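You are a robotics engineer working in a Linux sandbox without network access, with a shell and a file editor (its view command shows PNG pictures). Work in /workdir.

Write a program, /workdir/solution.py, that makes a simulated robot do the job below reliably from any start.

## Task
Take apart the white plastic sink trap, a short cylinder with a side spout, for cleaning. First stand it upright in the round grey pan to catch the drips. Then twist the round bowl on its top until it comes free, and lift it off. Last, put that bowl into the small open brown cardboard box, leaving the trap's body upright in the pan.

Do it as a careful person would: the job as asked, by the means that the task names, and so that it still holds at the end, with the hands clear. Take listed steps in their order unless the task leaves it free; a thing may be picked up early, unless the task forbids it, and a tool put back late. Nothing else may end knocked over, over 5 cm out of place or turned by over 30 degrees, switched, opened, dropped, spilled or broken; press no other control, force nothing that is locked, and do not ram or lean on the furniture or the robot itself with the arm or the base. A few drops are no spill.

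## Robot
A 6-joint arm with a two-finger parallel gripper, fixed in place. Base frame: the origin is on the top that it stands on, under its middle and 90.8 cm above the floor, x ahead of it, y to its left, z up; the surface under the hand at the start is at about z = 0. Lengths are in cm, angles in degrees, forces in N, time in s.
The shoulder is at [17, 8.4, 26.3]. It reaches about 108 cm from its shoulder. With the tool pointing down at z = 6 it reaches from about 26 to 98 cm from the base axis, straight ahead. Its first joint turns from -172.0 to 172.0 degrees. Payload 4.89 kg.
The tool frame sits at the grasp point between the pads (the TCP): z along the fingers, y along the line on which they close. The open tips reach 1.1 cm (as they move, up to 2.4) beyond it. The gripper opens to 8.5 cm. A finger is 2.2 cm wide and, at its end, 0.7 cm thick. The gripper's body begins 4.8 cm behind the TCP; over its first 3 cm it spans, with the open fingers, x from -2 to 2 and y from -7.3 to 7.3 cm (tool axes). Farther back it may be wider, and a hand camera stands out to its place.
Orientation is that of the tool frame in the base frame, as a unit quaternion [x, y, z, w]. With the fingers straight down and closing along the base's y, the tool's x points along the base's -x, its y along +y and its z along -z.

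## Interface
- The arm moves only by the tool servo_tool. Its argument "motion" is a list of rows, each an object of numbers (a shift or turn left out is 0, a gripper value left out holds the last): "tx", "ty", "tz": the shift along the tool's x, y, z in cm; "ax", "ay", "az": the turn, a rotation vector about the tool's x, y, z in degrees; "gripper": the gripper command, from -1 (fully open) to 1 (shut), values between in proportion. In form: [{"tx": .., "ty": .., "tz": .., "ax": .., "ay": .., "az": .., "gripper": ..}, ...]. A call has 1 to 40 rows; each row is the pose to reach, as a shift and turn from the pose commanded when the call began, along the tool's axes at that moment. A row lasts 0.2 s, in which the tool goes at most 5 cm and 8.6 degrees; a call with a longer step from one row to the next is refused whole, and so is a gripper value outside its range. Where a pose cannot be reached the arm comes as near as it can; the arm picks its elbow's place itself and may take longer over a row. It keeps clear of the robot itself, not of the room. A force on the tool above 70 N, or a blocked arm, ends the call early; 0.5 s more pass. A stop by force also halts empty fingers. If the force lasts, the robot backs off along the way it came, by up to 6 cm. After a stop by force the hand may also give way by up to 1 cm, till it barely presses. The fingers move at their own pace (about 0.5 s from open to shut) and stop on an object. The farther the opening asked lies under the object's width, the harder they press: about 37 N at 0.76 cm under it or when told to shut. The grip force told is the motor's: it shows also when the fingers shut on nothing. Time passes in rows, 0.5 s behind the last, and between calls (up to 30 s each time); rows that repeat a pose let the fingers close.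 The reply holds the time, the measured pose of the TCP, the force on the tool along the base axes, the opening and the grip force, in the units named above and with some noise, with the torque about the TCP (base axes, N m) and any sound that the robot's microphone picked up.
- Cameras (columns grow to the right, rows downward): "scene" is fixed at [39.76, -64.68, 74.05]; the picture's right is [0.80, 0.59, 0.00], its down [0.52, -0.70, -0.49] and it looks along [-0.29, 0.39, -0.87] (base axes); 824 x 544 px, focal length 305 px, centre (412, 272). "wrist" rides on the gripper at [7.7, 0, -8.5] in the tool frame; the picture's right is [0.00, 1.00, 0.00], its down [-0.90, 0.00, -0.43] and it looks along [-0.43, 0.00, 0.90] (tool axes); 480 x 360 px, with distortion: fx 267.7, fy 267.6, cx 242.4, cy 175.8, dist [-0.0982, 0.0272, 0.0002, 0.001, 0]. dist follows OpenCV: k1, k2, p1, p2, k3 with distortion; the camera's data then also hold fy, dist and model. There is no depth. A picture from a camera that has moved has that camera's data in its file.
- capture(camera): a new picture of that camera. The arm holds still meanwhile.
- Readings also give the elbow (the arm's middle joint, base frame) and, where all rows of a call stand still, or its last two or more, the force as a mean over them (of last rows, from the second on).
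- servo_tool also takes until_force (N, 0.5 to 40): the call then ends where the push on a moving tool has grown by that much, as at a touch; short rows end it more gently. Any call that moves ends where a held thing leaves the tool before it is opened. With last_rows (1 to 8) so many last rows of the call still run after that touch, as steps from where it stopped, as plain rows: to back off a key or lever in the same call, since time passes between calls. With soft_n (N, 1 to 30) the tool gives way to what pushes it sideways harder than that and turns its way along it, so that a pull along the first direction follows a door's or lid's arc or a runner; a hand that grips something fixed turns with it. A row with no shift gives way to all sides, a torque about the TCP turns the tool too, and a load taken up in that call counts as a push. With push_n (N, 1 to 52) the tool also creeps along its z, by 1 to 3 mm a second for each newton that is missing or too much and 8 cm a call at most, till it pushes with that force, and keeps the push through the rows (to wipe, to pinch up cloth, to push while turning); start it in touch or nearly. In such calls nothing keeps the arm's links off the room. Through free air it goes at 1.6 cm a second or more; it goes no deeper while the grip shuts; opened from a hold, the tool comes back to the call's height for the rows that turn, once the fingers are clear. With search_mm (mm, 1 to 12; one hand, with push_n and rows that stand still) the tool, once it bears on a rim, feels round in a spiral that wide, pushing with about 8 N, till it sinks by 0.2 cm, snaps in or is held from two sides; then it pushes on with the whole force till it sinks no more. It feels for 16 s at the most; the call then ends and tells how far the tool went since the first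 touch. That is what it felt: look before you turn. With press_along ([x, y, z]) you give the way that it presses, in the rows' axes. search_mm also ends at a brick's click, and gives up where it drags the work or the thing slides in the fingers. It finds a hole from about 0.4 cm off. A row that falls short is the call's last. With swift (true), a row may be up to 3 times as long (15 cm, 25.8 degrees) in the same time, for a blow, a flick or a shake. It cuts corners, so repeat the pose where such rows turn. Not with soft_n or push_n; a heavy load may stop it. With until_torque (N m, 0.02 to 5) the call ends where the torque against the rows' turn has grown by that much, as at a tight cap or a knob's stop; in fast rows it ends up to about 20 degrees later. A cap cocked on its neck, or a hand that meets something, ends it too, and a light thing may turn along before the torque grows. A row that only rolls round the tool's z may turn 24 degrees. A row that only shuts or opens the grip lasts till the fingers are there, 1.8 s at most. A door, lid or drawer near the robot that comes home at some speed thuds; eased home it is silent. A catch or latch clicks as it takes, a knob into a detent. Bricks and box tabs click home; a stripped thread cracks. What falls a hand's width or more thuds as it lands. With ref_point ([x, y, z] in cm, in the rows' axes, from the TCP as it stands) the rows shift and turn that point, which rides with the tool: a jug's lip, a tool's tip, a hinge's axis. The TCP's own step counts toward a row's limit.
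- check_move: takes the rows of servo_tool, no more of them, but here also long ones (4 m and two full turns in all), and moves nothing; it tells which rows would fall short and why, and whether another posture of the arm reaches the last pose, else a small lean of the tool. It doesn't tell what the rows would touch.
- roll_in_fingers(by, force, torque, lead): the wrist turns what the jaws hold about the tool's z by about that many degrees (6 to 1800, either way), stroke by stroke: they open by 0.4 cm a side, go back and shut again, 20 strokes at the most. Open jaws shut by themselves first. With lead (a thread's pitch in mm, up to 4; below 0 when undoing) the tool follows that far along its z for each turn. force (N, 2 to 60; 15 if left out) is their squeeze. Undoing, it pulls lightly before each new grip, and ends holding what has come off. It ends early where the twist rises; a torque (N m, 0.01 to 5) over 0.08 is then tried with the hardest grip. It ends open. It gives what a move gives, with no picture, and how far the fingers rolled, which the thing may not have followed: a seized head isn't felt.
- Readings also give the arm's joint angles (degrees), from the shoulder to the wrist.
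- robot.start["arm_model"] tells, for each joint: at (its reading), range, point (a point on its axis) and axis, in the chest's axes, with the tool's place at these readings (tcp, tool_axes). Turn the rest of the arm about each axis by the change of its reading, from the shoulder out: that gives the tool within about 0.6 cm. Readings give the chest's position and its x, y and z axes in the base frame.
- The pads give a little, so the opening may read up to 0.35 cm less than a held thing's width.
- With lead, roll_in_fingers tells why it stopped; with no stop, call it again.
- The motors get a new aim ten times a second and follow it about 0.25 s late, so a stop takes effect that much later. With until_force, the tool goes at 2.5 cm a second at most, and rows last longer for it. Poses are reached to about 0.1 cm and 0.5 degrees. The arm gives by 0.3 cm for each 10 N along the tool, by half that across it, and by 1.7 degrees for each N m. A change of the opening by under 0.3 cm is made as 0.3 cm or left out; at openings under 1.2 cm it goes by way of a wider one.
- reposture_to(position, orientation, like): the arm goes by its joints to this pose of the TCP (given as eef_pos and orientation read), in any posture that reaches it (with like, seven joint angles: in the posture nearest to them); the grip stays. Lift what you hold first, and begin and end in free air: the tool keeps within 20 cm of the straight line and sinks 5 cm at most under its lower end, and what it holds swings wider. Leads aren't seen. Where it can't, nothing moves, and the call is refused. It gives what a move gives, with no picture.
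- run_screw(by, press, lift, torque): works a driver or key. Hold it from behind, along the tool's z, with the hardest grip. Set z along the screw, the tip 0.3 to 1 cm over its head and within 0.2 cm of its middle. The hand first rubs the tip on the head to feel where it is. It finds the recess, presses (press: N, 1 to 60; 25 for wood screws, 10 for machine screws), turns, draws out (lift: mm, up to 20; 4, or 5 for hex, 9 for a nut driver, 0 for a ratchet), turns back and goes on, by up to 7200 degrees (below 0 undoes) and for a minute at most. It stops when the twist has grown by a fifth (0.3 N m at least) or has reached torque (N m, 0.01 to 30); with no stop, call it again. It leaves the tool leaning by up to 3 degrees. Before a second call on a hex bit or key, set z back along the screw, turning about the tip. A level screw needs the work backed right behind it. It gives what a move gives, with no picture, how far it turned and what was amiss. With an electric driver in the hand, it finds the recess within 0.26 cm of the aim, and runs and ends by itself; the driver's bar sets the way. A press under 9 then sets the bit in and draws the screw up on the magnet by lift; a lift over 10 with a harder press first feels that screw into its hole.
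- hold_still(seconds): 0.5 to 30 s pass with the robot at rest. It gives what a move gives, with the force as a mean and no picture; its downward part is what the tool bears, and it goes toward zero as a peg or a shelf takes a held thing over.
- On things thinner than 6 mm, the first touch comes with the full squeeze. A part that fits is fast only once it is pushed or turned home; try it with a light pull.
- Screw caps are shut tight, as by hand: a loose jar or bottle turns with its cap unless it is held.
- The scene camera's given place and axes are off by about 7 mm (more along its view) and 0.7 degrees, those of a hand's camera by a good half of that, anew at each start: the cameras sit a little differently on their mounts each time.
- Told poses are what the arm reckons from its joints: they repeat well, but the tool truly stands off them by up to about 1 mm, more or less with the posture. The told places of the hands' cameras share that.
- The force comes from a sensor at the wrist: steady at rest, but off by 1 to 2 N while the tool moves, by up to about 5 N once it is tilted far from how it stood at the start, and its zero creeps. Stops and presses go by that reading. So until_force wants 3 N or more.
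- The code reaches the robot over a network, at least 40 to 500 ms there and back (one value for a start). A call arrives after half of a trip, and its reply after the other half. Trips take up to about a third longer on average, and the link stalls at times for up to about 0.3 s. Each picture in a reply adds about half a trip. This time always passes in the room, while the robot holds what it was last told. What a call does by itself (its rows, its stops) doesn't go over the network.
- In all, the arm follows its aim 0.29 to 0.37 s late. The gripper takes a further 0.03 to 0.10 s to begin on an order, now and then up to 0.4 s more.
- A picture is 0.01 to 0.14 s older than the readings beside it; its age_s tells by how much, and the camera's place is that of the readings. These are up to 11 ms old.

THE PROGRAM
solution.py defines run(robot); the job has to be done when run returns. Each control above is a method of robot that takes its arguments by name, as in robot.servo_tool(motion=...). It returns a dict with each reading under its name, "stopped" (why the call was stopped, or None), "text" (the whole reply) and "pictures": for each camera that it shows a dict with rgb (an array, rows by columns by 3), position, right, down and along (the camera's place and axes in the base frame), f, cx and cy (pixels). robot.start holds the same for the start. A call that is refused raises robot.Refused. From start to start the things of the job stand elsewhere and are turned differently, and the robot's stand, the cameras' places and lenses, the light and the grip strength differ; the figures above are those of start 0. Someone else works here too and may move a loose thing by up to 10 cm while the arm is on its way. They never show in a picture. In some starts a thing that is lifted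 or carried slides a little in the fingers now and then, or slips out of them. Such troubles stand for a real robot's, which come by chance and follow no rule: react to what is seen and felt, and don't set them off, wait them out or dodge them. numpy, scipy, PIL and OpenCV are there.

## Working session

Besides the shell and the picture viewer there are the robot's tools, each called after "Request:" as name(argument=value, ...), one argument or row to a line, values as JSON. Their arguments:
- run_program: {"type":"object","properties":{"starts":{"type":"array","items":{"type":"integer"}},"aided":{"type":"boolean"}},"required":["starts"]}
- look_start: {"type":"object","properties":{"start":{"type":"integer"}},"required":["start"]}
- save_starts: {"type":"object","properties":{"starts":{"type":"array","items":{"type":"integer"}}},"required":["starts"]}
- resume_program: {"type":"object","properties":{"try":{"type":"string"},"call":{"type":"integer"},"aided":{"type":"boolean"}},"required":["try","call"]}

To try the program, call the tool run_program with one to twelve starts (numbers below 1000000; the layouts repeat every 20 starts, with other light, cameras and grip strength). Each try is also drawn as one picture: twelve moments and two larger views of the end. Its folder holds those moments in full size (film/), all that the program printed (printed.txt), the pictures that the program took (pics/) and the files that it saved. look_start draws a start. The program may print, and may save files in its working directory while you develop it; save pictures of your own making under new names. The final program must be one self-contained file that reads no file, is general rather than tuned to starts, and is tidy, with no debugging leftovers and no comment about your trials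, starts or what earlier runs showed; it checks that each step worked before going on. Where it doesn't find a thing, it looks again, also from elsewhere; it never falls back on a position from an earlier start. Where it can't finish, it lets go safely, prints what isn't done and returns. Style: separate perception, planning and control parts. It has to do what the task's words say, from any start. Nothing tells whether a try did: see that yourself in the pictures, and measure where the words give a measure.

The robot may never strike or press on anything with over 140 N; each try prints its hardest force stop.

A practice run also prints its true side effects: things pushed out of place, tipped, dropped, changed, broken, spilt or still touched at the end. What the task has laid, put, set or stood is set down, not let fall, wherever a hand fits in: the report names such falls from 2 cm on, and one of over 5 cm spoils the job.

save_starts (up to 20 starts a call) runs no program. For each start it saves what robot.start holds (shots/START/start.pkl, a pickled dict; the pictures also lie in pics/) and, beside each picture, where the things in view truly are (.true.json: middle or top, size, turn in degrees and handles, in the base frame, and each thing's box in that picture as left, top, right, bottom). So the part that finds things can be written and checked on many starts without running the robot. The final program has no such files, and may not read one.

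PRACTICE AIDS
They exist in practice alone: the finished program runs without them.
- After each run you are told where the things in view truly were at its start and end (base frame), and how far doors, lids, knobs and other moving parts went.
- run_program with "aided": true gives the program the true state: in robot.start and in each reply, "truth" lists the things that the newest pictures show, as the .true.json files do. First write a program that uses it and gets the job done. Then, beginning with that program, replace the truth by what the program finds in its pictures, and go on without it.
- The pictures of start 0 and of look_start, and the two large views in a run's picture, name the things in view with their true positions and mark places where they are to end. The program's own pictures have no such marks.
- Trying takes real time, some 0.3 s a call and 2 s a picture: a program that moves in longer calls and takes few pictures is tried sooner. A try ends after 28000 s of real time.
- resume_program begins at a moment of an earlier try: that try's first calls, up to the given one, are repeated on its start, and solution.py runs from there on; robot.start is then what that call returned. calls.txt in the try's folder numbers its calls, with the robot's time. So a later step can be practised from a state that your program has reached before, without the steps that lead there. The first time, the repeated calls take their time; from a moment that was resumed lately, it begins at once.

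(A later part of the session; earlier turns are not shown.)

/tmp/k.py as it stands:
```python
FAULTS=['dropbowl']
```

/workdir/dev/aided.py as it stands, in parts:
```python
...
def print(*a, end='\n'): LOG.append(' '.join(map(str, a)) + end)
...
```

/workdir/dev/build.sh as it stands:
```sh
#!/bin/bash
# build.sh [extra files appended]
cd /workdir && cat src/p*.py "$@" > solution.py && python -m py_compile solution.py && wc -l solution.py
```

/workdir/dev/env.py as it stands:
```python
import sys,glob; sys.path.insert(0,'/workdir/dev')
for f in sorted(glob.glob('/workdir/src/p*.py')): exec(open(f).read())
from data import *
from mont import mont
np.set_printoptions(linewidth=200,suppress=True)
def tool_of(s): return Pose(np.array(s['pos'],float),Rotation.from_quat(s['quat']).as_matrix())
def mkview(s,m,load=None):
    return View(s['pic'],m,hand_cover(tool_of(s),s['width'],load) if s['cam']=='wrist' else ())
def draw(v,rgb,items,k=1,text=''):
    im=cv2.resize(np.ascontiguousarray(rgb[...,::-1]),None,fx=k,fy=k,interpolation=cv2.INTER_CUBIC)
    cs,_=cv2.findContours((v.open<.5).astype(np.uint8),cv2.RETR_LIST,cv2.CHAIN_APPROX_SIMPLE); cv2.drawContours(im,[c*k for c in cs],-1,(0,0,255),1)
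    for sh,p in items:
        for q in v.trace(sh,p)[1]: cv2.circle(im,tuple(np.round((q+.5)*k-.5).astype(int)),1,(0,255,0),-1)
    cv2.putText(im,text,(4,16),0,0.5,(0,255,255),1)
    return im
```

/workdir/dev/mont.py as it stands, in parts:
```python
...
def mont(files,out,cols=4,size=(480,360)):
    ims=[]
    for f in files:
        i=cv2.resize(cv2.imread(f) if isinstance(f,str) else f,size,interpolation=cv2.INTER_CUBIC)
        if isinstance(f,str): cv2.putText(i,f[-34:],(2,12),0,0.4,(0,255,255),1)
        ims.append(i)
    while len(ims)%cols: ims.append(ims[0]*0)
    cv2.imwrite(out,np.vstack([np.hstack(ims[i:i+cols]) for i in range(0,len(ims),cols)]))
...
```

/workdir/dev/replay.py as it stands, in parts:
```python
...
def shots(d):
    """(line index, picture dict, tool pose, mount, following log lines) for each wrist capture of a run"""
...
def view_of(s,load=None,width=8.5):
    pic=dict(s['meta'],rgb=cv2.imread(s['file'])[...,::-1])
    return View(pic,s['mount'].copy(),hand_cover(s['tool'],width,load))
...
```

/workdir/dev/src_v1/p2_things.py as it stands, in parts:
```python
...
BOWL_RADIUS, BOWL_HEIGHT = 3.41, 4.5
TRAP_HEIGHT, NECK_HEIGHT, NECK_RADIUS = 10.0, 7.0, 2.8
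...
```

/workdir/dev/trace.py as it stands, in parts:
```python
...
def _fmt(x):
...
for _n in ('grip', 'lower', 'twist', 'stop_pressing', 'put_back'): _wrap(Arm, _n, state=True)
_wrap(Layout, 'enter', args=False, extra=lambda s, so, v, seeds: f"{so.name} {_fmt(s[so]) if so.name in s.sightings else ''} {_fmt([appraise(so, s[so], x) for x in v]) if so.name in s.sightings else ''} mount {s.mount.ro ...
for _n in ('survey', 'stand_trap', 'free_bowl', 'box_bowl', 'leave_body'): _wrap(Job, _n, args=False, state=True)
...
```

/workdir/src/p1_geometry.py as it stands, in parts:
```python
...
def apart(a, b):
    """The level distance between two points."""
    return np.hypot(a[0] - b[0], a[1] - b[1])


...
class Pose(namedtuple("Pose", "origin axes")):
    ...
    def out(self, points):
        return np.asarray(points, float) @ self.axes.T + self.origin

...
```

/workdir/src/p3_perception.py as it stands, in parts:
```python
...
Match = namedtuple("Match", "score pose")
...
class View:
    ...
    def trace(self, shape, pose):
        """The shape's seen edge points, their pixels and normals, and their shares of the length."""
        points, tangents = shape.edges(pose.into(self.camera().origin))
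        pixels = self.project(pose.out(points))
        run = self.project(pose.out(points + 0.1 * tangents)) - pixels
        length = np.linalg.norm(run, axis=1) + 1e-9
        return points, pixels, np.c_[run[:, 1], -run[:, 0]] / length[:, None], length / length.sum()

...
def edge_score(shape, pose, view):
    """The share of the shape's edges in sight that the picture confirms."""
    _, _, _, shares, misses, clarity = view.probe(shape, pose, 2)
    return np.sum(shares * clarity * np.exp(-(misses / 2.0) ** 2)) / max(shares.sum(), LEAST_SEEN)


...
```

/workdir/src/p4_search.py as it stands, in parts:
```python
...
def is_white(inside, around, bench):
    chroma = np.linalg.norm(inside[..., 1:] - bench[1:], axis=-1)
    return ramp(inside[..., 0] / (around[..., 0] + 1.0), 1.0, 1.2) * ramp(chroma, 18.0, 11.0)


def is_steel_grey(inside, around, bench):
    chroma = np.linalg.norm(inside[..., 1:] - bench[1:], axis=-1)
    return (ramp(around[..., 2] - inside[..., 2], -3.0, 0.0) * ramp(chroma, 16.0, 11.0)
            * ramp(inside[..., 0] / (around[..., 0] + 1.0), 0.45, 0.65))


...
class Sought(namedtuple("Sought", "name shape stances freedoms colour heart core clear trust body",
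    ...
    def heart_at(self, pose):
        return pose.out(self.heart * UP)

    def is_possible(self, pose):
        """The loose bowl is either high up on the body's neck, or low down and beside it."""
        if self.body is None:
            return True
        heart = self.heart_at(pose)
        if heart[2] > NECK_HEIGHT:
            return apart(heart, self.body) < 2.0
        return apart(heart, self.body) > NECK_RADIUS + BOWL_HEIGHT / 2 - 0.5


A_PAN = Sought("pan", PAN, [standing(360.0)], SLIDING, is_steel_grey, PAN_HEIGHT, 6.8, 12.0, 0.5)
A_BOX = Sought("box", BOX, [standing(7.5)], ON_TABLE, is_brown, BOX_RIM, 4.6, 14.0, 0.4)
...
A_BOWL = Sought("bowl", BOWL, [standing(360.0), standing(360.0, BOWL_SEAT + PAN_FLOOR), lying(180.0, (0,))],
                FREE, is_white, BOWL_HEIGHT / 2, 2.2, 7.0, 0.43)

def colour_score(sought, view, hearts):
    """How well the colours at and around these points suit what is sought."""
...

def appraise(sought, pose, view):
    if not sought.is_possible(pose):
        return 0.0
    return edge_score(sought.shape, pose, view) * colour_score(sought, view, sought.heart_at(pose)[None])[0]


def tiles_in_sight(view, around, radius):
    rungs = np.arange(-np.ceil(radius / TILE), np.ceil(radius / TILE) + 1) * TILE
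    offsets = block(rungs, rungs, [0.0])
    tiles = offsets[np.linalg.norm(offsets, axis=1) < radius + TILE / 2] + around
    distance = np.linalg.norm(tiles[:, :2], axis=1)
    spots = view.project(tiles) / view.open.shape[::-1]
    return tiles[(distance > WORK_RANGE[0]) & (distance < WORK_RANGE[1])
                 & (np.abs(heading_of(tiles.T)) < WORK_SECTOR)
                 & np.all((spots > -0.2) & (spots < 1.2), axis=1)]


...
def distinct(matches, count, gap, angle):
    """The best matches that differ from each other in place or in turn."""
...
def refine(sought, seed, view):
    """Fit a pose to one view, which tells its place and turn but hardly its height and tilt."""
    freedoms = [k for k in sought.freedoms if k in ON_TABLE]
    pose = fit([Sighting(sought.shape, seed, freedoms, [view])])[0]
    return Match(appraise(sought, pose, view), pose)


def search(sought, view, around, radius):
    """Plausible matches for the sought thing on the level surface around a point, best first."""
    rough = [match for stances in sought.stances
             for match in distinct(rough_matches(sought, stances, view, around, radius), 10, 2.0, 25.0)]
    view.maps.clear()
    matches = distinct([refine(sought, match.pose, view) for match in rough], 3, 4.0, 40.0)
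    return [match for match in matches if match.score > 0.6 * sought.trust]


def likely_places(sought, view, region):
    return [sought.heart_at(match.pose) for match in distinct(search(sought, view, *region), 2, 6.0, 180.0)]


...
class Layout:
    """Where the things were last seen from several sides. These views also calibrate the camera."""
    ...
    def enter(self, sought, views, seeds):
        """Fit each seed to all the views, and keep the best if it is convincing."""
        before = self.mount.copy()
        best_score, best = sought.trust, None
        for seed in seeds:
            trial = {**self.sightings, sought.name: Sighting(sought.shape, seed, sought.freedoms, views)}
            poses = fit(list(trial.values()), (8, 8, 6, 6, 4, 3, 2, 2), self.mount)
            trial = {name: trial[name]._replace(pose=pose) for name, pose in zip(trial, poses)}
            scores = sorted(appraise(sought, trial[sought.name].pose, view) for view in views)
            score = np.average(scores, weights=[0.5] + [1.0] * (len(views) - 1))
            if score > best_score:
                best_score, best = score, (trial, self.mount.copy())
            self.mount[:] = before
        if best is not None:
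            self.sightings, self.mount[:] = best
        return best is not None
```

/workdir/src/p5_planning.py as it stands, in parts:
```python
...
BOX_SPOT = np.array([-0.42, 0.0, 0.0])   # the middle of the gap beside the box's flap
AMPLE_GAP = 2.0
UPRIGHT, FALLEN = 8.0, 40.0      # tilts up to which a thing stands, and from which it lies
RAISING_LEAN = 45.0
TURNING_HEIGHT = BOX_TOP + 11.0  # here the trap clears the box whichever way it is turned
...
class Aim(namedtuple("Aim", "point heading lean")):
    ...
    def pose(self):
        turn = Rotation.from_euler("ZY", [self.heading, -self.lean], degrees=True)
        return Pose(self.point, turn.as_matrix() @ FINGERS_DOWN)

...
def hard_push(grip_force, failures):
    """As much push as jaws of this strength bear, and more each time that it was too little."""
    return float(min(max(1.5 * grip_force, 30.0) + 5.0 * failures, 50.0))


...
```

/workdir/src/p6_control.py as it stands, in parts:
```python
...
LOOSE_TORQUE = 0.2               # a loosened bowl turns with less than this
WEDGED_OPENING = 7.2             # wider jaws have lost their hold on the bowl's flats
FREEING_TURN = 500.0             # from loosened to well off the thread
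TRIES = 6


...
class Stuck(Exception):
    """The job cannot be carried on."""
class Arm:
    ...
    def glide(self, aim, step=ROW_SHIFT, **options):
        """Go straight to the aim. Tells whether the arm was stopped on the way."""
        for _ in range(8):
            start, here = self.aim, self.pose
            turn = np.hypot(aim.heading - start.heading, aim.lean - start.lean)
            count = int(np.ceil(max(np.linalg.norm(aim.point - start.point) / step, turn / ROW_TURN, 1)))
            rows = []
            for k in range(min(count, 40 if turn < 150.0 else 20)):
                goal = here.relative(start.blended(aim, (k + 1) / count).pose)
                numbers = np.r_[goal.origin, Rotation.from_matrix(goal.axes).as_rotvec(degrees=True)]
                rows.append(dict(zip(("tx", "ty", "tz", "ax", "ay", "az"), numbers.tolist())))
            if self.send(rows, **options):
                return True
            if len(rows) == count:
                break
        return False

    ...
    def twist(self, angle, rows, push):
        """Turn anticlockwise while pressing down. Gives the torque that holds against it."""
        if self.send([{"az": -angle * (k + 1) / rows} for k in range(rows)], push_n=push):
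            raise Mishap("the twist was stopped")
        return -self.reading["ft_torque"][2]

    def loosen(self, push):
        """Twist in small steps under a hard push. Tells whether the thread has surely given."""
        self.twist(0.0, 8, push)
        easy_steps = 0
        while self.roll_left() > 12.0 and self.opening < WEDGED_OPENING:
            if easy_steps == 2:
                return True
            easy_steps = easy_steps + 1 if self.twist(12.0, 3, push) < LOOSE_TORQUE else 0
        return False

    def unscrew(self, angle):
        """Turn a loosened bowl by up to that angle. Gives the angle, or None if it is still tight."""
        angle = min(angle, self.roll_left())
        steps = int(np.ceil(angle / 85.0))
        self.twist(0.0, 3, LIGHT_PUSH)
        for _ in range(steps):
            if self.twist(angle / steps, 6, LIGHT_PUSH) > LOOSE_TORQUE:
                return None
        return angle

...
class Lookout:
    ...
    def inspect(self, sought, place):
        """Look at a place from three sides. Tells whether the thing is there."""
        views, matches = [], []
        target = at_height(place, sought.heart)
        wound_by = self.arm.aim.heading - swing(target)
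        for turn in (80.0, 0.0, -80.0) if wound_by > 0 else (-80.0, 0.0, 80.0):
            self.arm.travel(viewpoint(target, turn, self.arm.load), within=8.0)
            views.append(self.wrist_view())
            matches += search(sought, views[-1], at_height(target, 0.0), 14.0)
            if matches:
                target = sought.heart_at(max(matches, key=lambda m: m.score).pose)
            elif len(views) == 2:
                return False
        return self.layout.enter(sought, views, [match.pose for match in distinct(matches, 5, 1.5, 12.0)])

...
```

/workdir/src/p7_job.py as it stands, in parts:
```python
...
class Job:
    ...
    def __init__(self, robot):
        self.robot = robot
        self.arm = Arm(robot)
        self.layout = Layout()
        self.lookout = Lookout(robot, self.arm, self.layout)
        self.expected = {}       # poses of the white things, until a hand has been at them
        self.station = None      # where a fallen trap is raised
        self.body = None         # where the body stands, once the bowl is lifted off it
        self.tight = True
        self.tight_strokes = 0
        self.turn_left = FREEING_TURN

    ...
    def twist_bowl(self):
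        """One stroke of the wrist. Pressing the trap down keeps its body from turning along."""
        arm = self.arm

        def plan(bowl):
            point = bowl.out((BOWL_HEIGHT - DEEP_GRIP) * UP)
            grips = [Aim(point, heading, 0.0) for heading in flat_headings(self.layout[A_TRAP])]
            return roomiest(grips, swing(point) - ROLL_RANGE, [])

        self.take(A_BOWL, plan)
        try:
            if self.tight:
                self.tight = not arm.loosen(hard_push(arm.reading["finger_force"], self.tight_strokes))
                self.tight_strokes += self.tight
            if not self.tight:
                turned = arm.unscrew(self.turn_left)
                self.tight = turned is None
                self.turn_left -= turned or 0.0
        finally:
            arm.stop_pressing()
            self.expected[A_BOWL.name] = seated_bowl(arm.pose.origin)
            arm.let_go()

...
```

View /tmp/m.png

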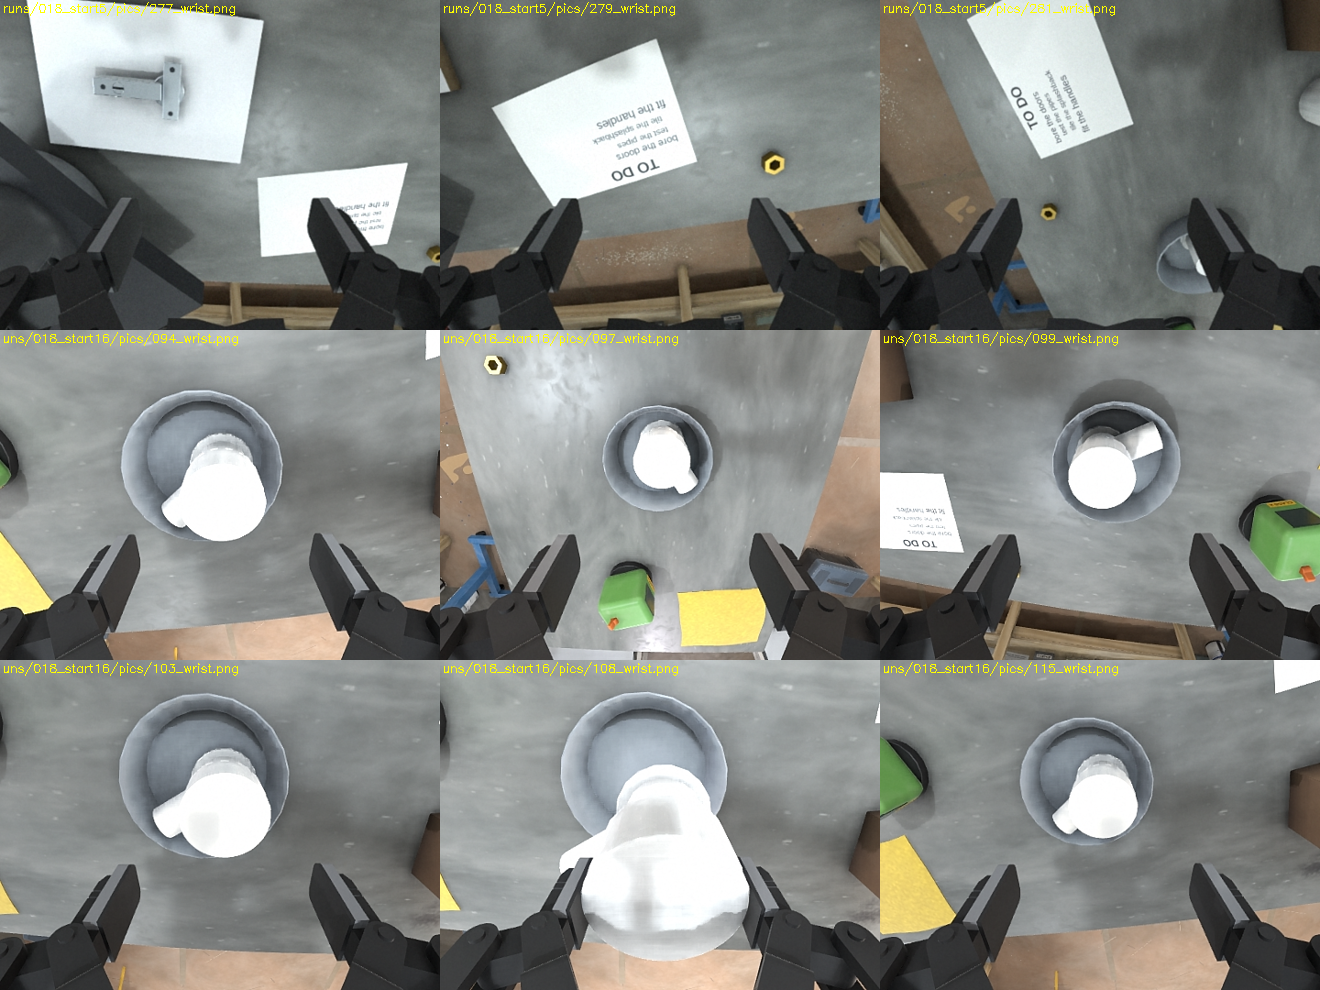

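```bash
cd /workdir && head -9 runs/018_start2/log.txt | cut -c1-220; head -16 runs/018_start5/log.txt | cut -c1-220; grep -A12 "RAISED Mishap('the load" runs/018_start9/log.txt | grep -v "^   pic" | cut -c1-200
cat > /tmp/a.py <<'EOF'
exec(open('/workdir/dev/replay.py').read())
fs=[s['file'] for s in shots('runs/018_start2')[:3]]+[s['file'] for s in shots('runs/018_start5')[:3]]
S=shots('runs/018_start5'); fs+=[s['file'] for s in S if int(s['next'][0].split()[0]) in (219,260,264)]
mont(fs,'/tmp/m.png',3,(440,330))
EOF
python /tmp/a.py
```

```text
0 search [box [0.0, 0.0, 0.0] 102.00] -> [M0.44@(46.47,-13.08,0.00 y79 t0) M0.43@(46.88,-13.14,0.00 y-101 t0) M0.42@(19.07,59.61,0.00 y12 t0)]  
   pic 1 A(45.08,-14.27,25.62 h44 l-0)
10 search [box [46.5, -13.1, 0.0] 14.00] -> [M0.46@(45.61,-14.67,0.00 y76 t0) M0.42@(45.90,-14.10,0.00 y-102 t0) M0.29@(43.71,-11.61,0.00 y168 t0)]  
   pic 2 A(44.27,-13.61,30.79 h-39 l0)
14 search [box [45.6, -14.7, 0.0] 14.00] -> [M0.73@(44.57,-14.58,0.00 y78 t0) M0.53@(44.82,-14.65,0.00 y-102 t0) M0.36@(40.20,-13.64,0.00 y78 t0)]  
   pic 3 A(45.42,-13.05,25.69 h-120 l-0)
18 search [box [44.6, -14.6, 0.0] 14.00] -> [M0.65@(44.67,-13.71,0.00 y78 t0) M0.33@(46.79,-16.77,0.00 y-12 t0) M0.25@(46.86,-16.91,0.00 y167 t0)]  
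18 enter  -> True  box (44.77,-14.31,0.00 y79 t0) [0.32 0.72 0.15] mount [0.16 0.03 0.03 0.07 0.27 0.08]
18 search [pan [0.0, 0.0, 0.0] 102.00] -> [M0.56@(72.18,-40.72,0.00 y0 t0) M0.36@(25.66,3.64,0.00 y0 t0) M0.34@(32.98,-28.83,0.00 y0 t0)]  
0 search [box [0.0, 0.0, 0.0] 102.00] -> [M0.49@(39.75,-65.23,0.00 y44 t0) M0.49@(59.03,1.19,0.00 y144 t0) M0.43@(35.07,-60.45,0.00 y44 t0)]  
   pic 1 A(37.98,-65.49,25.65 h7 l0)
10 search [box [39.8, -65.2, 0.0] 14.00] -> [M0.33@(26.82,-63.83,0.00 y45 t0) M0.27@(32.97,-69.95,0.00 y45 t0)]  
   pic 2 A(26.55,-61.98,30.70 h-84 l0)
15 search [box [26.8, -63.8, 0.0] 14.00] -> []  
   pic 3 A(28.56,-63.36,25.65 h-163 l0)
20 search [box [26.8, -63.8, 0.0] 14.00] -> []  
20 enter  -> False  box   mount [0. 0. 0. 0. 0. 0.]
   pic 4 A(58.89,3.13,25.46 h-93 l0)
28 search [box [59.0, 1.2, 0.0] 14.00] -> [M0.64@(57.70,0.19,0.00 y146 t0) M0.35@(57.33,-0.28,0.00 y-32 t0)]  
   pic 5 A(55.98,0.60,30.77 h-15 l-0)
33 search [box [57.7, 0.2, 0.0] 14.00] -> [M0.64@(57.32,0.13,0.00 y146 t0) M0.35@(59.76,3.78,0.00 y146 t0) M0.29@(57.10,0.38,0.00 y-30 t0)]  
   pic 6 A(56.96,-1.34,25.69 h65 l0)
38 search [box [57.7, 0.2, 0.0] 14.00] -> [M0.58@(57.55,-0.49,0.00 y146 t0) M0.43@(53.69,-5.63,0.00 y146 t0) M0.29@(57.66,0.14,0.00 y-37 t0)]  
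38 enter  -> True  box (57.51,-0.10,0.00 y146 t0) [0.63 0.64 0.72] mount [-0.15  0.29  0.01  0.02 -0.01 -0.05]
38 search [pan [0.0, 0.0, 0.0] 102.00] -> [M0.53@(71.05,-40.39,0.00 y0 t0)]  
187 box_bowl RAISED Mishap('the load slipped out of the fingers') A(58.76,-6.27,19.31 h-181 l0) F[0.1, -0.4, 0.3] Tz0.01 w8.51 g0.0 None
191 search [bowl [58.8, -6.3, 0.0] 14.00] -> [M0.46@(59.77,3.68,3.41 y179 t90) M0.46@(55.30,4.23,3.41 y-7 t90) M0.37@(39.48,-3.16,3.41 y140 t90)]  
196 search [bowl [57.5, 4.0, 0.0] 14.00] -> [M0.41@(51.27,5.00,3.41 y-8 t90) M0.41@(55.72,4.35,3.41 y178 t90) M0.33@(54.23,3.13,3.41 y83 t90)]  
200 search [bowl [57.5, 4.0, 0.0] 14.00] -> [M0.58@(35.76,-2.81,3.41 y38 t90) M0.53@(38.70,-3.31,3.41 y121 t90)]  
200 enter  -> False  bowl   mount [-0.09 -0.14  0.28  0.14 -0.16 -0.05]
200 search [bowl [60.4, -31.0, 0.0] 56.05] -> [M0.85@(54.61,-27.89,0.00 y1 t0) M0.74@(53.57,-30.38,3.41 y72 t90) M0.65@(52.52,-28.64,3.41 y19 t90)]  
205 search [bowl [54.6, -27.9, 0.0] 14.00] -> [M0.69@(55.04,-27.46,0.00 y0 t0) M0.62@(44.21,-32.03,3.41 y133 t90) M0.55@(40.86,-31.48,3.41 y59 t90)]  
209 search [bowl [55.0, -27.5, 0.0] 14.00] -> [M0.76@(55.03,-27.57,0.00 y-4 t0) M0.46@(40.98,-35.49,3.41 y132 t90) M0.39@(40.76,-30.37,3.41 y58 t90)]  
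```

View /tmp/m.png

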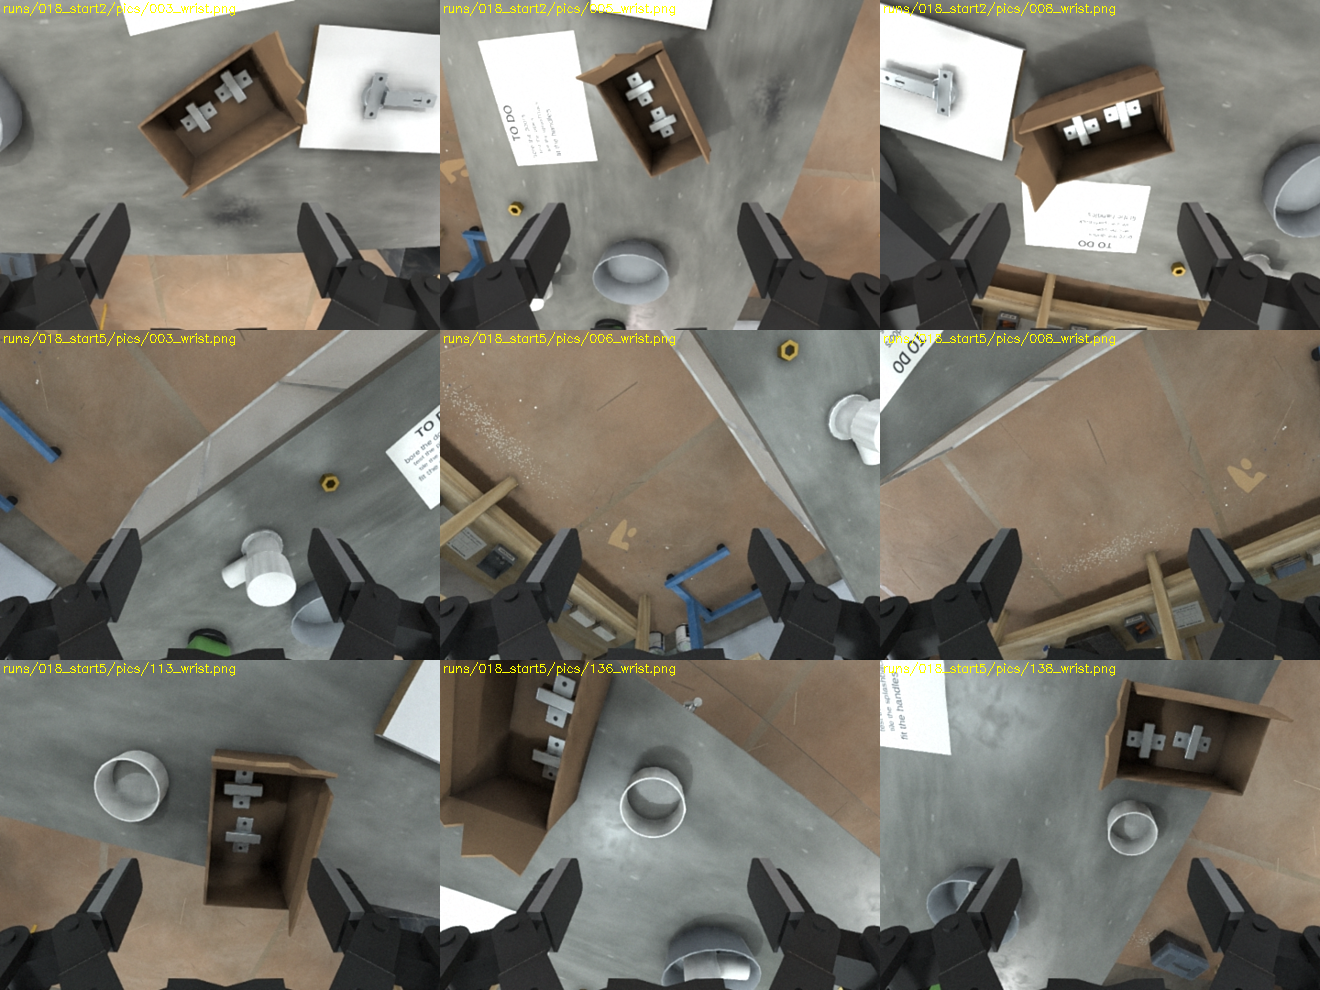

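```bash
cd /workdir && python - <<'EOF'
p='src/p4_search.py'; s=open(p).read()
a=s.index('    def is_possible'); b=s.index('A_PAN = Sought')
s=s[:a]+'''    def credit(self, pose):
        """How far a match with this pose counts. Nothing is sunk in the table.

        The loose bowl is high up on the body's neck, or else low down and beside it. When it lies,
        its outline is so plain that the corner of any white sheet resembles it.
        """
        if pose.out(self.shape.corners)[:, 2].min() < -1.0:
            return 0.0
        if self.body is None:
            return 1.0
        heart = self.heart_at(pose)
        if heart[2] > NECK_HEIGHT:
            return float(apart(heart, self.body) < 2.0)
        if apart(heart, self.body) < NECK_RADIUS + BOWL_HEIGHT / 2 - 0.5:
            return 0.0
        return 0.75 if abs(pose.tilt - 90.0) < 30.0 else 1.0


'''+s[b:]
a=s.index('def appraise'); b=s.index('def tiles_in_sight')
s=s[:a]+'''def appraise(sought, pose, views):
    """How well the views confirm the pose. The poorest counts half, and one will do for the colour."""
    edges = sorted(edge_score(sought.shape, pose, view) for view in views)
    colour = max(colour_score(sought, view, sought.heart_at(pose)[None])[0] for view in views)
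    return sought.credit(pose) * colour * np.average(edges, weights=[0.5] + [1.0] * (len(views) - 1))


'''+s[b:]
s=s.replace("return Match(appraise(sought, pose, view), pose)","return Match(appraise(sought, pose, [view]), pose)")
s=s.replace('''            scores = sorted(appraise(sought, trial[sought.name].pose, view) for view in views)
            score = np.average(scores, weights=[0.5] + [1.0] * (len(views) - 1))
''','''            score = appraise(sought, trial[sought.name].pose, views)
''')
s=s.replace('''def is_steel_grey(inside, around, bench):''','''def is_pale(inside, around, bench):
    """White, though it may be in its own shadow."""
    return is_white(inside, 0.6 * around, bench)


def is_steel_grey(inside, around, bench):''')
s=s.replace("FREE, is_white, BOWL_HEIGHT / 2,","FREE, is_pale, BOWL_HEIGHT / 2,")
s=s.replace("for match in rough], 3, 4.0, 40.0)","for match in rough], 5, 4.0, 40.0)").replace("*region), 2, 6.0, 180.0)","*region), 3, 6.0, 180.0)")
open(p,'w').write(s)

p='src/p6_control.py'; s=open(p).read()
s=s.replace('''            if matches:
                target = sought.heart_at(max(matches, key=lambda m: m.score).pose)
            elif len(views) == 2:
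                return False
''','''            best = max(matches, key=lambda match: match.score, default=None)
            if best is None and len(views) == 2:
                return False
            if best is not None and best.score > sought.trust:
                target = sought.heart_at(best.pose)
''')
a=s.index('    def loosen'); b=s.index('    def unscrew')
s=s[:a]+'''    def loosen(self, push):
        """Twist in small steps under a hard push. Tells whether the thread has surely given.

        The first steps turn the whole trap, until its spout meets the pan's wall. If the twist
        stays hard after that, the pan is about to turn along, and the push is raised.
        """
        self.twist(0.0, 8, push)
        easy_steps = 0
        for step in range(10):
            torque = self.twist(12.0, 3, push)
            easy_steps = easy_steps + 1 if torque < LOOSE_TORQUE else 0
            if easy_steps == 2 or self.opening > WEDGED_OPENING:
                break
            if step >= 3 and torque > 1.5 * LOOSE_TORQUE:
                push = min(push + 6.0, HARDEST_PUSH)
        return easy_steps == 2

'''+s[b:]
open(p,'w').write(s)

p='src/p5_planning.py'; s=open(p).read()
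s=s.replace("+ 5.0 * failures, 50.0))","+ 8.0 * failures, HARDEST_PUSH))")
s=s.replace("AMPLE_GAP = 2.0\n","AMPLE_GAP = 2.0\nHARDEST_PUSH = 50.0\n")
open(p,'w').write(s)

p='src/p7_job.py'; s=open(p).read()
s=s.replace('''        for _ in range(8):
            if self.turn_left > 1.0:
                self.twist_bowl()
        if self.turn_left > 1.0:
            raise Stuck("the bowl does not come loose")
''','''        while self.turn_left > 1.0:
            if self.hard_strokes == HARD_STROKES:
                raise Stuck("the bowl does not come loose")
            self.twist_bowl()
''')
s=s.replace('''                self.tight = not arm.loosen(hard_push(arm.reading["finger_force"], self.tight_strokes))
                self.tight_strokes += self.tight
''','''                push = hard_push(arm.reading["finger_force"], self.hard_strokes)
                self.hard_strokes += 1
                self.tight = not arm.loosen(push)
''')
s=s.replace("self.tight_strokes = 0","self.hard_strokes = 0")
s=s.replace("if self.hard_strokes == HARD_STROKES:","if self.tight and self.hard_strokes >= HARD_STROKES:")
open(p,'w').write(s)
p='src/p6_control.py'; s=open(p).read()
s=s.replace("TRIES = 6\n","HARD_STROKES = 4                 # after so many, a bowl that is still tight is left alone\nTRIES = 6\n")
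open(p,'w').write(s)
p='dev/trace.py'; s=open(p).read()
s=s.replace("_fmt([appraise(so, s[so], x) for x in v])","_fmt([appraise(so, s[so], v)])")
open(p,'w').write(s)
EOF
cat > dev/t8.py <<'EOF'
exec(open('/workdir/dev/replay.py').read())
import time
def f(ms): return ' '.join(f"{m.score:.2f}@{m.pose.origin.round(1)}t{m.pose.tilt:.0f}" for m in ms[:3])
def trio(d,times,sought,place):
    S=shots(d); S=S[:3] if times is None else [s for s in S if int(s['next'][0].split()[0]) in times]
    L=Layout(); L.mount[:]=S[0]['mount']; V=[view_of(s) for s in S]
    for v in V: v.mount=L.mount
    t=time.time(); M=[search(sought,v,np.array(place,float),14) for v in V]; t=time.time()-t
    ok=L.enter(sought,V,[m.pose for m in distinct(sum(M,[]),5,1.5,12)])
    print(d,times,ok,(round(appraise(sought,L[sought],V),2),L[sought].origin.round(1),round(L[sought].tilt)) if ok else '',f'{t:.1f}s'); [print('    ',f(m)) for m in M]
B=A_BOWL._replace(body=np.array([68.4,-39.2,0]))
trio('runs/018_start2',None,A_BOX,[45,-14,0])
trio('runs/018_start5',None,A_BOX,[35,-64,0])
trio('runs/018_start5',(219,260,264),B,[64,-8,0])
trio('runs/018_start5',(219,224,228),B,[37,-2,0])
trio('runs/018_start9',(191,196,200),B,[57,3,0])
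trio('runs/018_start9',(205,209,213,214),B,[50,-29,0])
trio('runs/017_start0',(322,336,337,340),B,[53,-22,0])
trio('runs/017_start0',(326,329,360),B._replace(body=np.array([71.1,-37.9,0])),[70,-36,0])
EOF
OMP_NUM_THREADS=1 python dev/t8.py
```

```text
runs/018_start2 None True (np.float64(0.55), array([ 45. , -14.2,   0. ]), 0) 2.0s
     0.50@[ 45.6 -14.7   0. ]t0 0.42@[ 45.9 -14.1   0. ]t0
     0.74@[ 44.6 -14.6   0. ]t0 0.54@[ 44.8 -14.7   0. ]t0 0.37@[ 38.  -13.2   0. ]t0
     0.65@[ 44.7 -13.7   0. ]t0 0.32@[ 49.2 -14.7   0. ]t0 0.25@[ 46.8 -16.9   0. ]t0
runs/018_start5 None False  3.5s
     0.27@[ 32.4 -69.4   0. ]t0 0.26@[ 26.1 -63.1   0. ]t0
     0.28@[ 47.2 -75.4   0. ]t0 0.25@[ 40.4 -83.9   0. ]t0
     
runs/018_start5 (219, 260, 264) True (np.float64(0.9), array([ 66.8, -10.3,  -0. ]), 1) 1.6s
     0.94@[ 66.7 -10.2   0. ]t0 0.36@[ 64.3 -11.6   3.4]t90 0.30@[ 68.5 -10.8   3.4]t90
     0.77@[ 66.7 -10.4   0. ]t0 0.35@[ 55.5 -16.4   3.4]t90 0.28@[ 59.2 -11.9   0. ]t0
     0.86@[ 66.7 -10.4   0. ]t0 0.40@[ 68.4 -10.9   3.4]t90 0.39@[ 63.9 -10.3   3.4]t90
runs/018_start5 (219, 224, 228) False  1.4s
     0.54@[35.5 -3.   3.4]t90 0.44@[38.  -3.5  3.4]t90 0.38@[35.7 -1.   0. ]t0
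     0.35@[23.5 -0.3  3.4]t90 0.33@[34.  -2.5  3.4]t90 0.29@[36.9 -3.4  3.4]t90
     0.35@[24.9  8.8  3.4]t90 0.29@[32.2 -8.   3.4]t90 0.29@[34.7 -2.2  3.4]t90
runs/018_start9 (191, 196, 200) False  1.6s
     0.34@[55.3  4.2  3.4]t90 0.34@[38.6 -3.9  3.4]t90 0.31@[35.  -3.8  3.4]t90
     0.31@[55.7  4.4  3.4]t90 0.28@[54.6  4.5  0. ]t0
     0.40@[35.6 -2.6  3.4]t90 0.40@[38.7 -3.3  3.4]t90
runs/018_start9 (205, 209, 213, 214) True (np.float64(0.94), array([ 55. , -27.5,   0.4]), 0) 1.6s
     0.95@[ 55.  -27.5   0. ]t0 0.46@[ 44.2 -32.    3.4]t90 0.41@[ 40.9 -31.5   3.4]t90
     0.92@[ 55.  -27.6   0. ]t0 0.38@[ 56.1 -29.4   3.4]t90 0.33@[ 56.9 -28.3   3.4]t90
     0.91@[ 54.9 -27.6   0. ]t0 0.43@[ 45.3 -30.5   3.4]t90 0.39@[ 41.6 -30.9   3.4]t90
runs/017_start0 (322, 336, 337, 340) True (np.float64(0.71), array([ 53.1, -22.3,   1.3]), 9) 1.5s
     0.48@[ 52.  -22.7   0. ]t0 0.39@[ 36.7 -29.4   0. ]t0 0.35@[ 52.4 -24.9   3.4]t90
     0.72@[ 53.  -22.5   0. ]t0 0.39@[ 53.4 -24.1   3.4]t90 0.37@[ 43.8 -30.2   3.4]t90
     0.51@[ 52.2 -22.6   0. ]t0 0.40@[ 31.8 -23.9   3.4]t90 0.39@[ 35.3 -23.4   3.4]t90
runs/017_start0 (326, 329, 360) False  1.5s
     
     0.26@[ 77.5 -44.1   3.4]t90
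     0.28@[ 77.8 -43.8   3.4]t90 0.28@[ 69.3 -38.6   6.1]t0
```

```bash
cd /workdir && echo "FAULTS=['stale dropbowl']" > /tmp/k.py; dev/build.sh dev/trace.py dev/fault.py /tmp/k.py
```

```text
1370 solution.py
```

Request:
run_program(
  starts=[5,1,3,19,13,8],
  aided=true,
)

```text
start 5: the program ran to its end; ended at 449 s after 191 calls; force stops 0; side effects: trap bowl on the floor; picture: runs/019_start5/film.png
truly, at the start (base frame, cm): bottle trap middle [58.0, -57.9, 3.5], turned -45.0 degrees; drip pan middle [69.3, -41.0, 2.5], turned -45.0 degrees; trap bowl middle [56.6, -56.5, 7.8], turned -45.0 degrees; small open carton middle [57.1, -0.8, 6.6], turned 146.0 degrees; snag list middle [33.2, -29.0, 0.0], its own corners [[46.1, -28.8, 0.0], [28.9, -16.8, 0.1], [20.3, -29.1, 0.0], [37.5, -41.1, 0.0]], 100% lying open; brass nut middle [43.2, -48.8, 0.7], turned -45.0 degrees
truly, at the end (base frame, cm): bottle trap middle [69.9, -39.5, 3.9], turned -23.0 degrees; drip pan middle [69.3, -41.0, 2.5], turned -45.0 degrees; trap bowl middle [261.7, 159.6, -87.3], turned 54.0 degrees; small open carton middle [57.1, -0.7, 6.6], turned 146.0 degrees; hinge adjusting screw middle [25.5, 2.9, 3.5], turned to -0.0 degrees (shut 0.0, open 360.0); hinged side panel middle [26.9, 1.4, 1.9], turned 132.0 degrees; snag list middle [33.2, -29.0, 0.0], its own corners [[46.1, -28.8, 0.0], [28.9, -16.8, 0.1], [20.3, -29.1, 0.0], [37.5, -41.1, 0.0]], 100% lying open
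truly, parts that move: line laser switch turns from 0 (shut) to 50 (open) degrees: -0 at the start, -0 to -0 on the way, -0 at the end; hinge adjusting screw turns from 0 (shut) to 360 (open) degrees: -0 at the start, -0 to -0 on the way, -0 at the end
INJECTED stale trap [-1.2 -9.9  0. ]
INJECTED stale pan [-4.6 -0.   0. ]
INJECTED stale box [-3.7  5.8  0. ]
INJECTED drop at [58.2 -7.5 19.2]
Mishap: the load slipped out of the fingers.
Stopped: the bowl is nowhere to be seen. Not done: put the bowl in the box; make sure that the body is upright in the pan.

start 1: the program ran to its end; ended at 366 s after 180 calls; force stops 0; side effects: drip pan was pushed out of place; picture: runs/019_start1/film.png
truly, at the start (base frame, cm): bottle trap middle [58.0, -57.9, 3.5], turned -45.0 degrees; drip pan middle [69.3, -41.0, 2.5], turned -45.0 degrees; trap bowl middle [56.6, -56.5, 7.8], turned -45.0 degrees; small open carton middle [63.1, -26.5, 6.6], turned 139.0 degrees; hinge plate middle [65.8, -24.0, 0.9], turned 138.0 degrees
truly, at the end (base frame, cm): bottle trap middle [69.4, -37.3, 3.9], turned 36.0 degrees; drip pan middle [69.4, -38.8, 2.5], turned 123.0 degrees; trap bowl middle [67.8, -38.5, 8.5], turned -144.0 degrees; small open carton middle [61.6, -25.7, 6.6], turned 130.0 degrees; hinge plate middle [60.5, -28.3, 0.9], turned 131.0 degrees; hinge plate middle [64.7, -23.6, 0.9], turned 129.0 degrees; line laser switch middle [83.9, -65.7, 10.8], turned to -0.0 degrees (shut 0.0, open 50.0); brass nut middle [43.2, -48.8, 0.7], turned -45.0 degrees; line laser middle [84.9, -63.6, 5.0], turned 155.0 degrees; snag list middle [33.2, -29.0, 0.0], its own corners [[46.1, -28.8, 0.0], [28.9, -16.8, 0.1], [20.3, -29.1, 0.0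], [37.5, -41.1, 0.0]], 100% lying open
truly, parts that move: line laser switch turns from 0 (shut) to 50 (open) degrees: -0 at the start, -0 to -0 on the way, -0 at the end
INJECTED stale trap [1.3 8.4 0. ]
INJECTED stale pan [-0.4  3.3  0. ]
INJECTED stale box [-0.5  7.   0. ]
INJECTED drop at [ 68.  -39.   17.1]
Mishap: the load slipped out of the fingers.
Mishap: the body came up with the bowl.
Stopped: the bowl does not come loose. Not done: twist the bowl free and lift it off; put the bowl in the box; make sure that the body is upright in the pan.

start 3: the program ran to its end; ended at 296 s after 131 calls; force stops 0; side effects: none; picture: runs/019_start3/film.png
truly, at the start (base frame, cm): bottle trap middle [57.9, -57.9, 3.5], turned -45.0 degrees; drip pan middle [69.3, -41.0, 2.5], turned -45.0 degrees; trap bowl middle [56.6, -56.6, 7.8], turned -45.0 degrees; small open carton middle [47.9, -10.8, 6.6], turned 136.0 degrees; brass nut middle [43.1, -48.8, 0.7], turned -45.0 degrees; snag list middle [33.2, -29.0, 0.0], its own corners [[46.1, -28.9, 0.0], [28.9, -16.8, 0.1], [20.3, -29.1, 0.0], [37.5, -41.2, 0.0]], 100% lying open; hinge plate middle [47.0, -13.5, 0.9], turned 137.0 degrees
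truly, at the end (base frame, cm): bottle trap middle [70.1, -39.7, 3.9], turned -13.0 degrees; drip pan middle [69.3, -41.0, 2.5], turned -45.0 degrees; trap bowl middle [48.8, -10.6, 3.6], turned -172.0 degrees; small open carton middle [47.9, -10.8, 6.6], turned 136.0 degrees; line laser switch middle [83.9, -65.8, 10.8], turned to -0.0 degrees (shut 0.0, open 50.0); line laser middle [84.9, -63.6, 5.0], turned 155.0 degrees; brass nut middle [43.1, -48.8, 0.7], turned -45.0 degrees; snag list middle [33.2, -29.0, 0.0], its own corners [[46.1, -28.9, 0.0], [28.9, -16.8, 0.1], [20.3, -29.1, 0.0], [37.5, -41.2, 0.0]], 100% lying open
truly, parts that move: hinge adjusting screw turns from 0 (shut) to 360 (open) degrees: -0 at the start, -0 to -0 on the way, -0 at the end; line laser switch turns from 0 (shut) to 50 (open) degrees: -0 at the start, -0 to -0 on the way, -0 at the end
INJECTED stale trap [5.1 0.6 0. ]
INJECTED stale pan [-6.9  6.3  0. ]
INJECTED stale box [-9.   3.3  0. ]
INJECTED drop at [ 47.7 -16.   19.1]
Mishap: the load slipped out of the fingers.
Done: the bowl is in the box, and the body stands upright in the pan.

start 19: the program ran to its end; ended at 385 s after 164 calls; force stops 0; side effects: none; picture: runs/019_start19/film.png
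truly, at the start (base frame, cm): bottle trap middle [82.0, 0.0, 3.5], turned 0.0 degrees; drip pan middle [78.0, 20.0, 2.5], turned 0.0 degrees; trap bowl middle [80.0, 0.0, 7.8], turned 0.0 degrees; small open carton middle [64.0, 37.8, 6.6], turned 71.0 degrees; snag list middle [44.0, 3.0, 0.0], its own corners [[53.0, 12.2, 0.0], [32.4, 8.6, 0.1], [35.0, -6.2, 0.0], [55.6, -2.6, 0.0]], 100% lying open; brass nut middle [65.0, -4.0, 0.7], turned 0.0 degrees
truly, at the end (base frame, cm): bottle trap middle [76.4, 21.3, 3.9], turned 65.0 degrees; drip pan middle [77.8, 20.1, 2.5], turned 1.0 degrees; trap bowl middle [75.4, 19.3, 6.3], turned -142.0 degrees; small open carton middle [64.0, 37.8, 6.6], turned 71.0 degrees; hinge plate middle [67.4, 36.2, 0.9], turned 70.0 degrees; line laser switch middle [105.8, 12.8, 10.8], turned to -0.0 degrees (shut 0.0, open 50.0); brass nut middle [65.0, -4.0, 0.7], turned 0.0 degrees; line laser middle [105.0, 15.0, 5.0], turned -160.0 degrees; snag list middle [44.0, 3.0, 0.0], its own corners [[53.0, 12.2, 0.0], [32.4, 8.6, 0.1], [35.0, -6.2, 0.0], [55.6, -2.6, 0.0]], 100% lying open
truly, parts that move: line laser switch turns from 0 (shut) to 50 (open) degrees: -0 at the start, -0 to -0 on the way, -0 at the end; top narrow island unit drawer slides from 0 (shut) to 475 (open) mm: 0 at the start, 0 to 0 on the way, 0 at the end
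INJECTED stale trap [ 5.5 -6.9  0. ]
INJECTED stale pan [7.1 1.  0. ]
INJECTED stale box [ 9. -4.  0.]
INJECTED drop at [74.6 26.4 19.2]
Mishap: the load slipped out of the fingers.
Stopped: the bowl is nowhere to be seen. Not done: put the bowl in the box; make sure that the body is upright in the pan.

start 13: the program ran to its end; ended at 263 s after 126 calls; force stops 0; side effects: none; picture: runs/019_start13/film.png
truly, at the start (base frame, cm): bottle trap middle [58.0, -57.9, 3.5], turned -45.0 degrees; drip pan middle [69.3, -41.0, 2.5], turned -45.0 degrees; trap bowl middle [56.6, -56.5, 7.8], turned -45.0 degrees; small open carton middle [64.4, -18.1, 6.6], turned -30.0 degrees; hinge plate middle [64.7, -15.3, 0.9], turned -29.0 degrees; hinge plate middle [62.2, -21.1, 0.9], turned -31.0 degrees; hinge adjusting screw middle [25.5, 2.9, 3.5], turned to -0.0 degrees (shut 0.0, open 360.0); snag list middle [33.2, -29.0, 0.0], its own corners [[46.1, -28.8, 0.0], [28.9, -16.8, 0.1], [20.3, -29.1, 0.0], [37.5, -41.1, 0.0]], 100% lying open; hinged side panel middle [26.9, 1.4, 1.9], turned 132.0 degrees
truly, at the end (base frame, cm): bottle trap middle [69.8, -40.0, 3.9], turned -32.0 degrees; drip pan middle [69.3, -41.0, 2.5], turned -45.0 degrees; trap bowl middle [63.4, -18.0, 4.6], turned -121.0 degrees; small open carton middle [64.2, -17.3, 6.6], turned -32.0 degrees; line laser switch middle [83.9, -65.7, 10.8], turned to -0.0 degrees (shut 0.0, open 50.0); line laser middle [84.9, -63.6, 5.0], turned 155.0 degrees; brass nut middle [43.2, -48.8, 0.7], turned -45.0 degrees; snag list middle [33.2, -29.0, 0.0], its own corners [[46.1, -28.8, 0.0], [28.9, -16.8, 0.1], [20.3, -29.1, 0.0], [37.5, -41.1, 0.0]], 100% lying open
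truly, parts that move: hinge adjusting screw turns from 0 (shut) to 360 (open) degrees: -0 at the start, -0 to -0 on the way, -0 at the end; line laser switch turns from 0 (shut) to 50 (open) degrees: -0 at the start, -0 to -0 on the way, -0 at the end
INJECTED stale trap [-3.6  2.2  0. ]
INJECTED stale pan [-5.5  1.4  0. ]
INJECTED stale box [-6.9  4.9  0. ]
INJECTED drop at [ 61.7 -24.6  19.2]
Mishap: the load slipped out of the fingers.
Done: the bowl is in the box, and the body stands upright in the pan.

start 8: the program ran to its end; ended at 380 s after 181 calls; force stops 0; side effects: drip pan was pushed out of place; picture: runs/019_start8/film.png
truly, at the start (base frame, cm): bottle trap middle [58.0, -57.9, 3.5], turned -45.0 degrees; drip pan middle [69.3, -41.0, 2.5], turned -45.0 degrees; trap bowl middle [56.6, -56.5, 7.8], turned -45.0 degrees; small open carton middle [62.4, -2.5, 6.6], turned -141.0 degrees; brass nut middle [43.2, -48.8, 0.7], turned -45.0 degrees; snag list middle [33.2, -29.0, 0.0], its own corners [[46.1, -28.8, 0.0], [28.9, -16.8, 0.1], [20.3, -29.1, 0.0], [37.5, -41.1, 0.0]], 100% lying open
truly, at the end (base frame, cm): bottle trap middle [69.9, -37.0, 3.9], turned 42.0 degrees; drip pan middle [69.9, -38.5, 2.5], turned 126.0 degrees; trap bowl middle [68.4, -38.3, 8.5], turned -153.0 degrees; small open carton middle [62.4, -2.5, 6.6], turned -141.0 degrees; line laser switch middle [83.9, -65.7, 10.8], turned to -0.0 degrees (shut 0.0, open 50.0); line laser middle [84.9, -63.6, 5.0], turned 155.0 degrees; brass nut middle [43.2, -48.8, 0.7], turned -45.0 degrees; snag list middle [33.2, -29.0, 0.0], its own corners [[46.1, -28.8, 0.0], [28.9, -16.8, 0.1], [20.3, -29.1, 0.0], [37.5, -41.1, 0.0]],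 100% lying open
truly, parts that move: line laser switch turns from 0 (shut) to 50 (open) degrees: -0 at the start, -0 to -0 on the way, -0 at the end
INJECTED stale trap [-7.6 -1.   0. ]
INJECTED stale pan [2.4 4.4 0. ]
INJECTED stale box [ 5.1 -8.1  0. ]
INJECTED drop at [ 68.2 -38.7  13.8]
Mishap: the load slipped out of the fingers.
Mishap: the body came up with the bowl.
Stopped: the bowl does not come loose. Not done: twist the bowl free and lift it off; put the bowl in the box; make sure that the body is upright in the pan.
```

```bash
cd /workdir && OMP_NUM_THREADS=1 python dev/summ.py 019 | cut -c1-330
```

```text
019_start1 g28.5 box69 pan86 tra96 tra95 pan85 tra91 pan80 bow80 tra86 pan81 ; last 08 91 21 80 92 90 91 89 89 88 93 89 ; tw |P44 43 43 8 1 |P14 7 7 7 6 |P14 6 11 10 |P14 27 |P50 61 70 83 85 65 70 77 60 76 71 |P50 53 78 82 72 59 85 73 70 65 72w |P50 63 66 73 78 70 69 60 75 73 68 ; z 8.47 9.60
      200 free_bowl Mishap('the load slipped out of the fingers') A(68.03,-38.97,17.06 h-211 l-0)
      230 free_bowl Mishap('the body came up with the bowl') A(68.29,-38.90,19.32 h-211 l-0)
      363 free_bowl Stuck('the bowl does not come loose') A(67.89,-38.48,16.50 h-90 l0)
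019_start3 g24.1 box66 pan83 tra93 tra93 pan79 tra88 pan73 bow82 box63 bod87 pan76 ; last 04 93 02 78 89 88 89 85 13 56 68 ; tw |P36 40 43 45 24 9 10 |P14 9 9 9 |P14 8 11 9 ; z 7.40 5.34
      211 box_bowl Mishap('the load slipped out of the fingers') A(47.71,-15.98,19.14 h131 l-0)
019_start5 g35.6 boxX box68 pan86 tra94 tra91 pan81 tra91 pan80 bowX bowX bowX bowX bowX bowX bowX bowX bowX bowX bowX bowX bowX ; last 03 91 08 83 91 90 93 ; tw |P50 45 30 10 8 |P14 5 7 7 6 |P14 5 8 8 ; z 7.62
      257 box_bowl Mishap('the load slipped out of the fingers') A(58.15,-7.50,19.21 h42 l-0)
      446 box_bowl Stuck('the bowl is nowhere to be seen') A(34.03,-0.63,19.27 h-114 l-0)
019_start8 g30.6 box65 pan87 tra95 tra93 pan83 tra92 pan81 bow85 tra88 pan82 ; last 06 93 18 87 91 90 92 91 89 78 91 88 ; tw |P46 44 47 14 11 |P14 7 5 4 7 |P14 6 7 9 |P14 23 |P50 71 71 86 84 79 67 82 78 65 83 |P50 49 75 93 83 74 89 92 77 76 76 |P50 80 72 70 85 80 79 72w 86w 75w 74w ; z 8.03 9.63
      211 free_bowl Mishap('the load slipped out of the fingers') A(68.20,-38.71,13.77 h-140 l-0)
      240 free_bowl Mishap('the body came up with the bowl') A(68.26,-38.72,19.29 h-140 l-0)
      378 free_bowl Stuck('the bowl does not come loose') A(68.55,-38.41,16.37 h-79 l0)
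019_start13 g41.8 box66 pan85 tra95 tra95 pan77 tra89 pan77 bow59 box64 bod88 pan81 ; last 12 92 04 81 88 89 88 02 50 67 ; tw |P50 44 27 8 -2 |P14 11 8 9 9 |P14 8 14 11 ; z 7.94 4.76
      193 box_bowl Mishap('the load slipped out of the fingers') A(61.72,-24.55,19.23 h-30 l-0)
019_start19 g29.9 box61 pan87 tra96 tra93 pan79 tra92 pan83 bowX bowX bowX bowX bowX bowX bowX bowX bowX bowX ; last 04 93 02 92 93 85 87 ; tw |P44 52 48 35 17 3 |P14 10 10 9 10 |P14 10 8 13 ; z 7.65
      232 box_bowl Mishap('the load slipped out of the fingers') A(74.64,26.41,19.24 h71 l-0)
      380 box_bowl Stuck('the bowl is nowhere to be seen') A(74.33,21.62,25.36 h-75 l-0)
```

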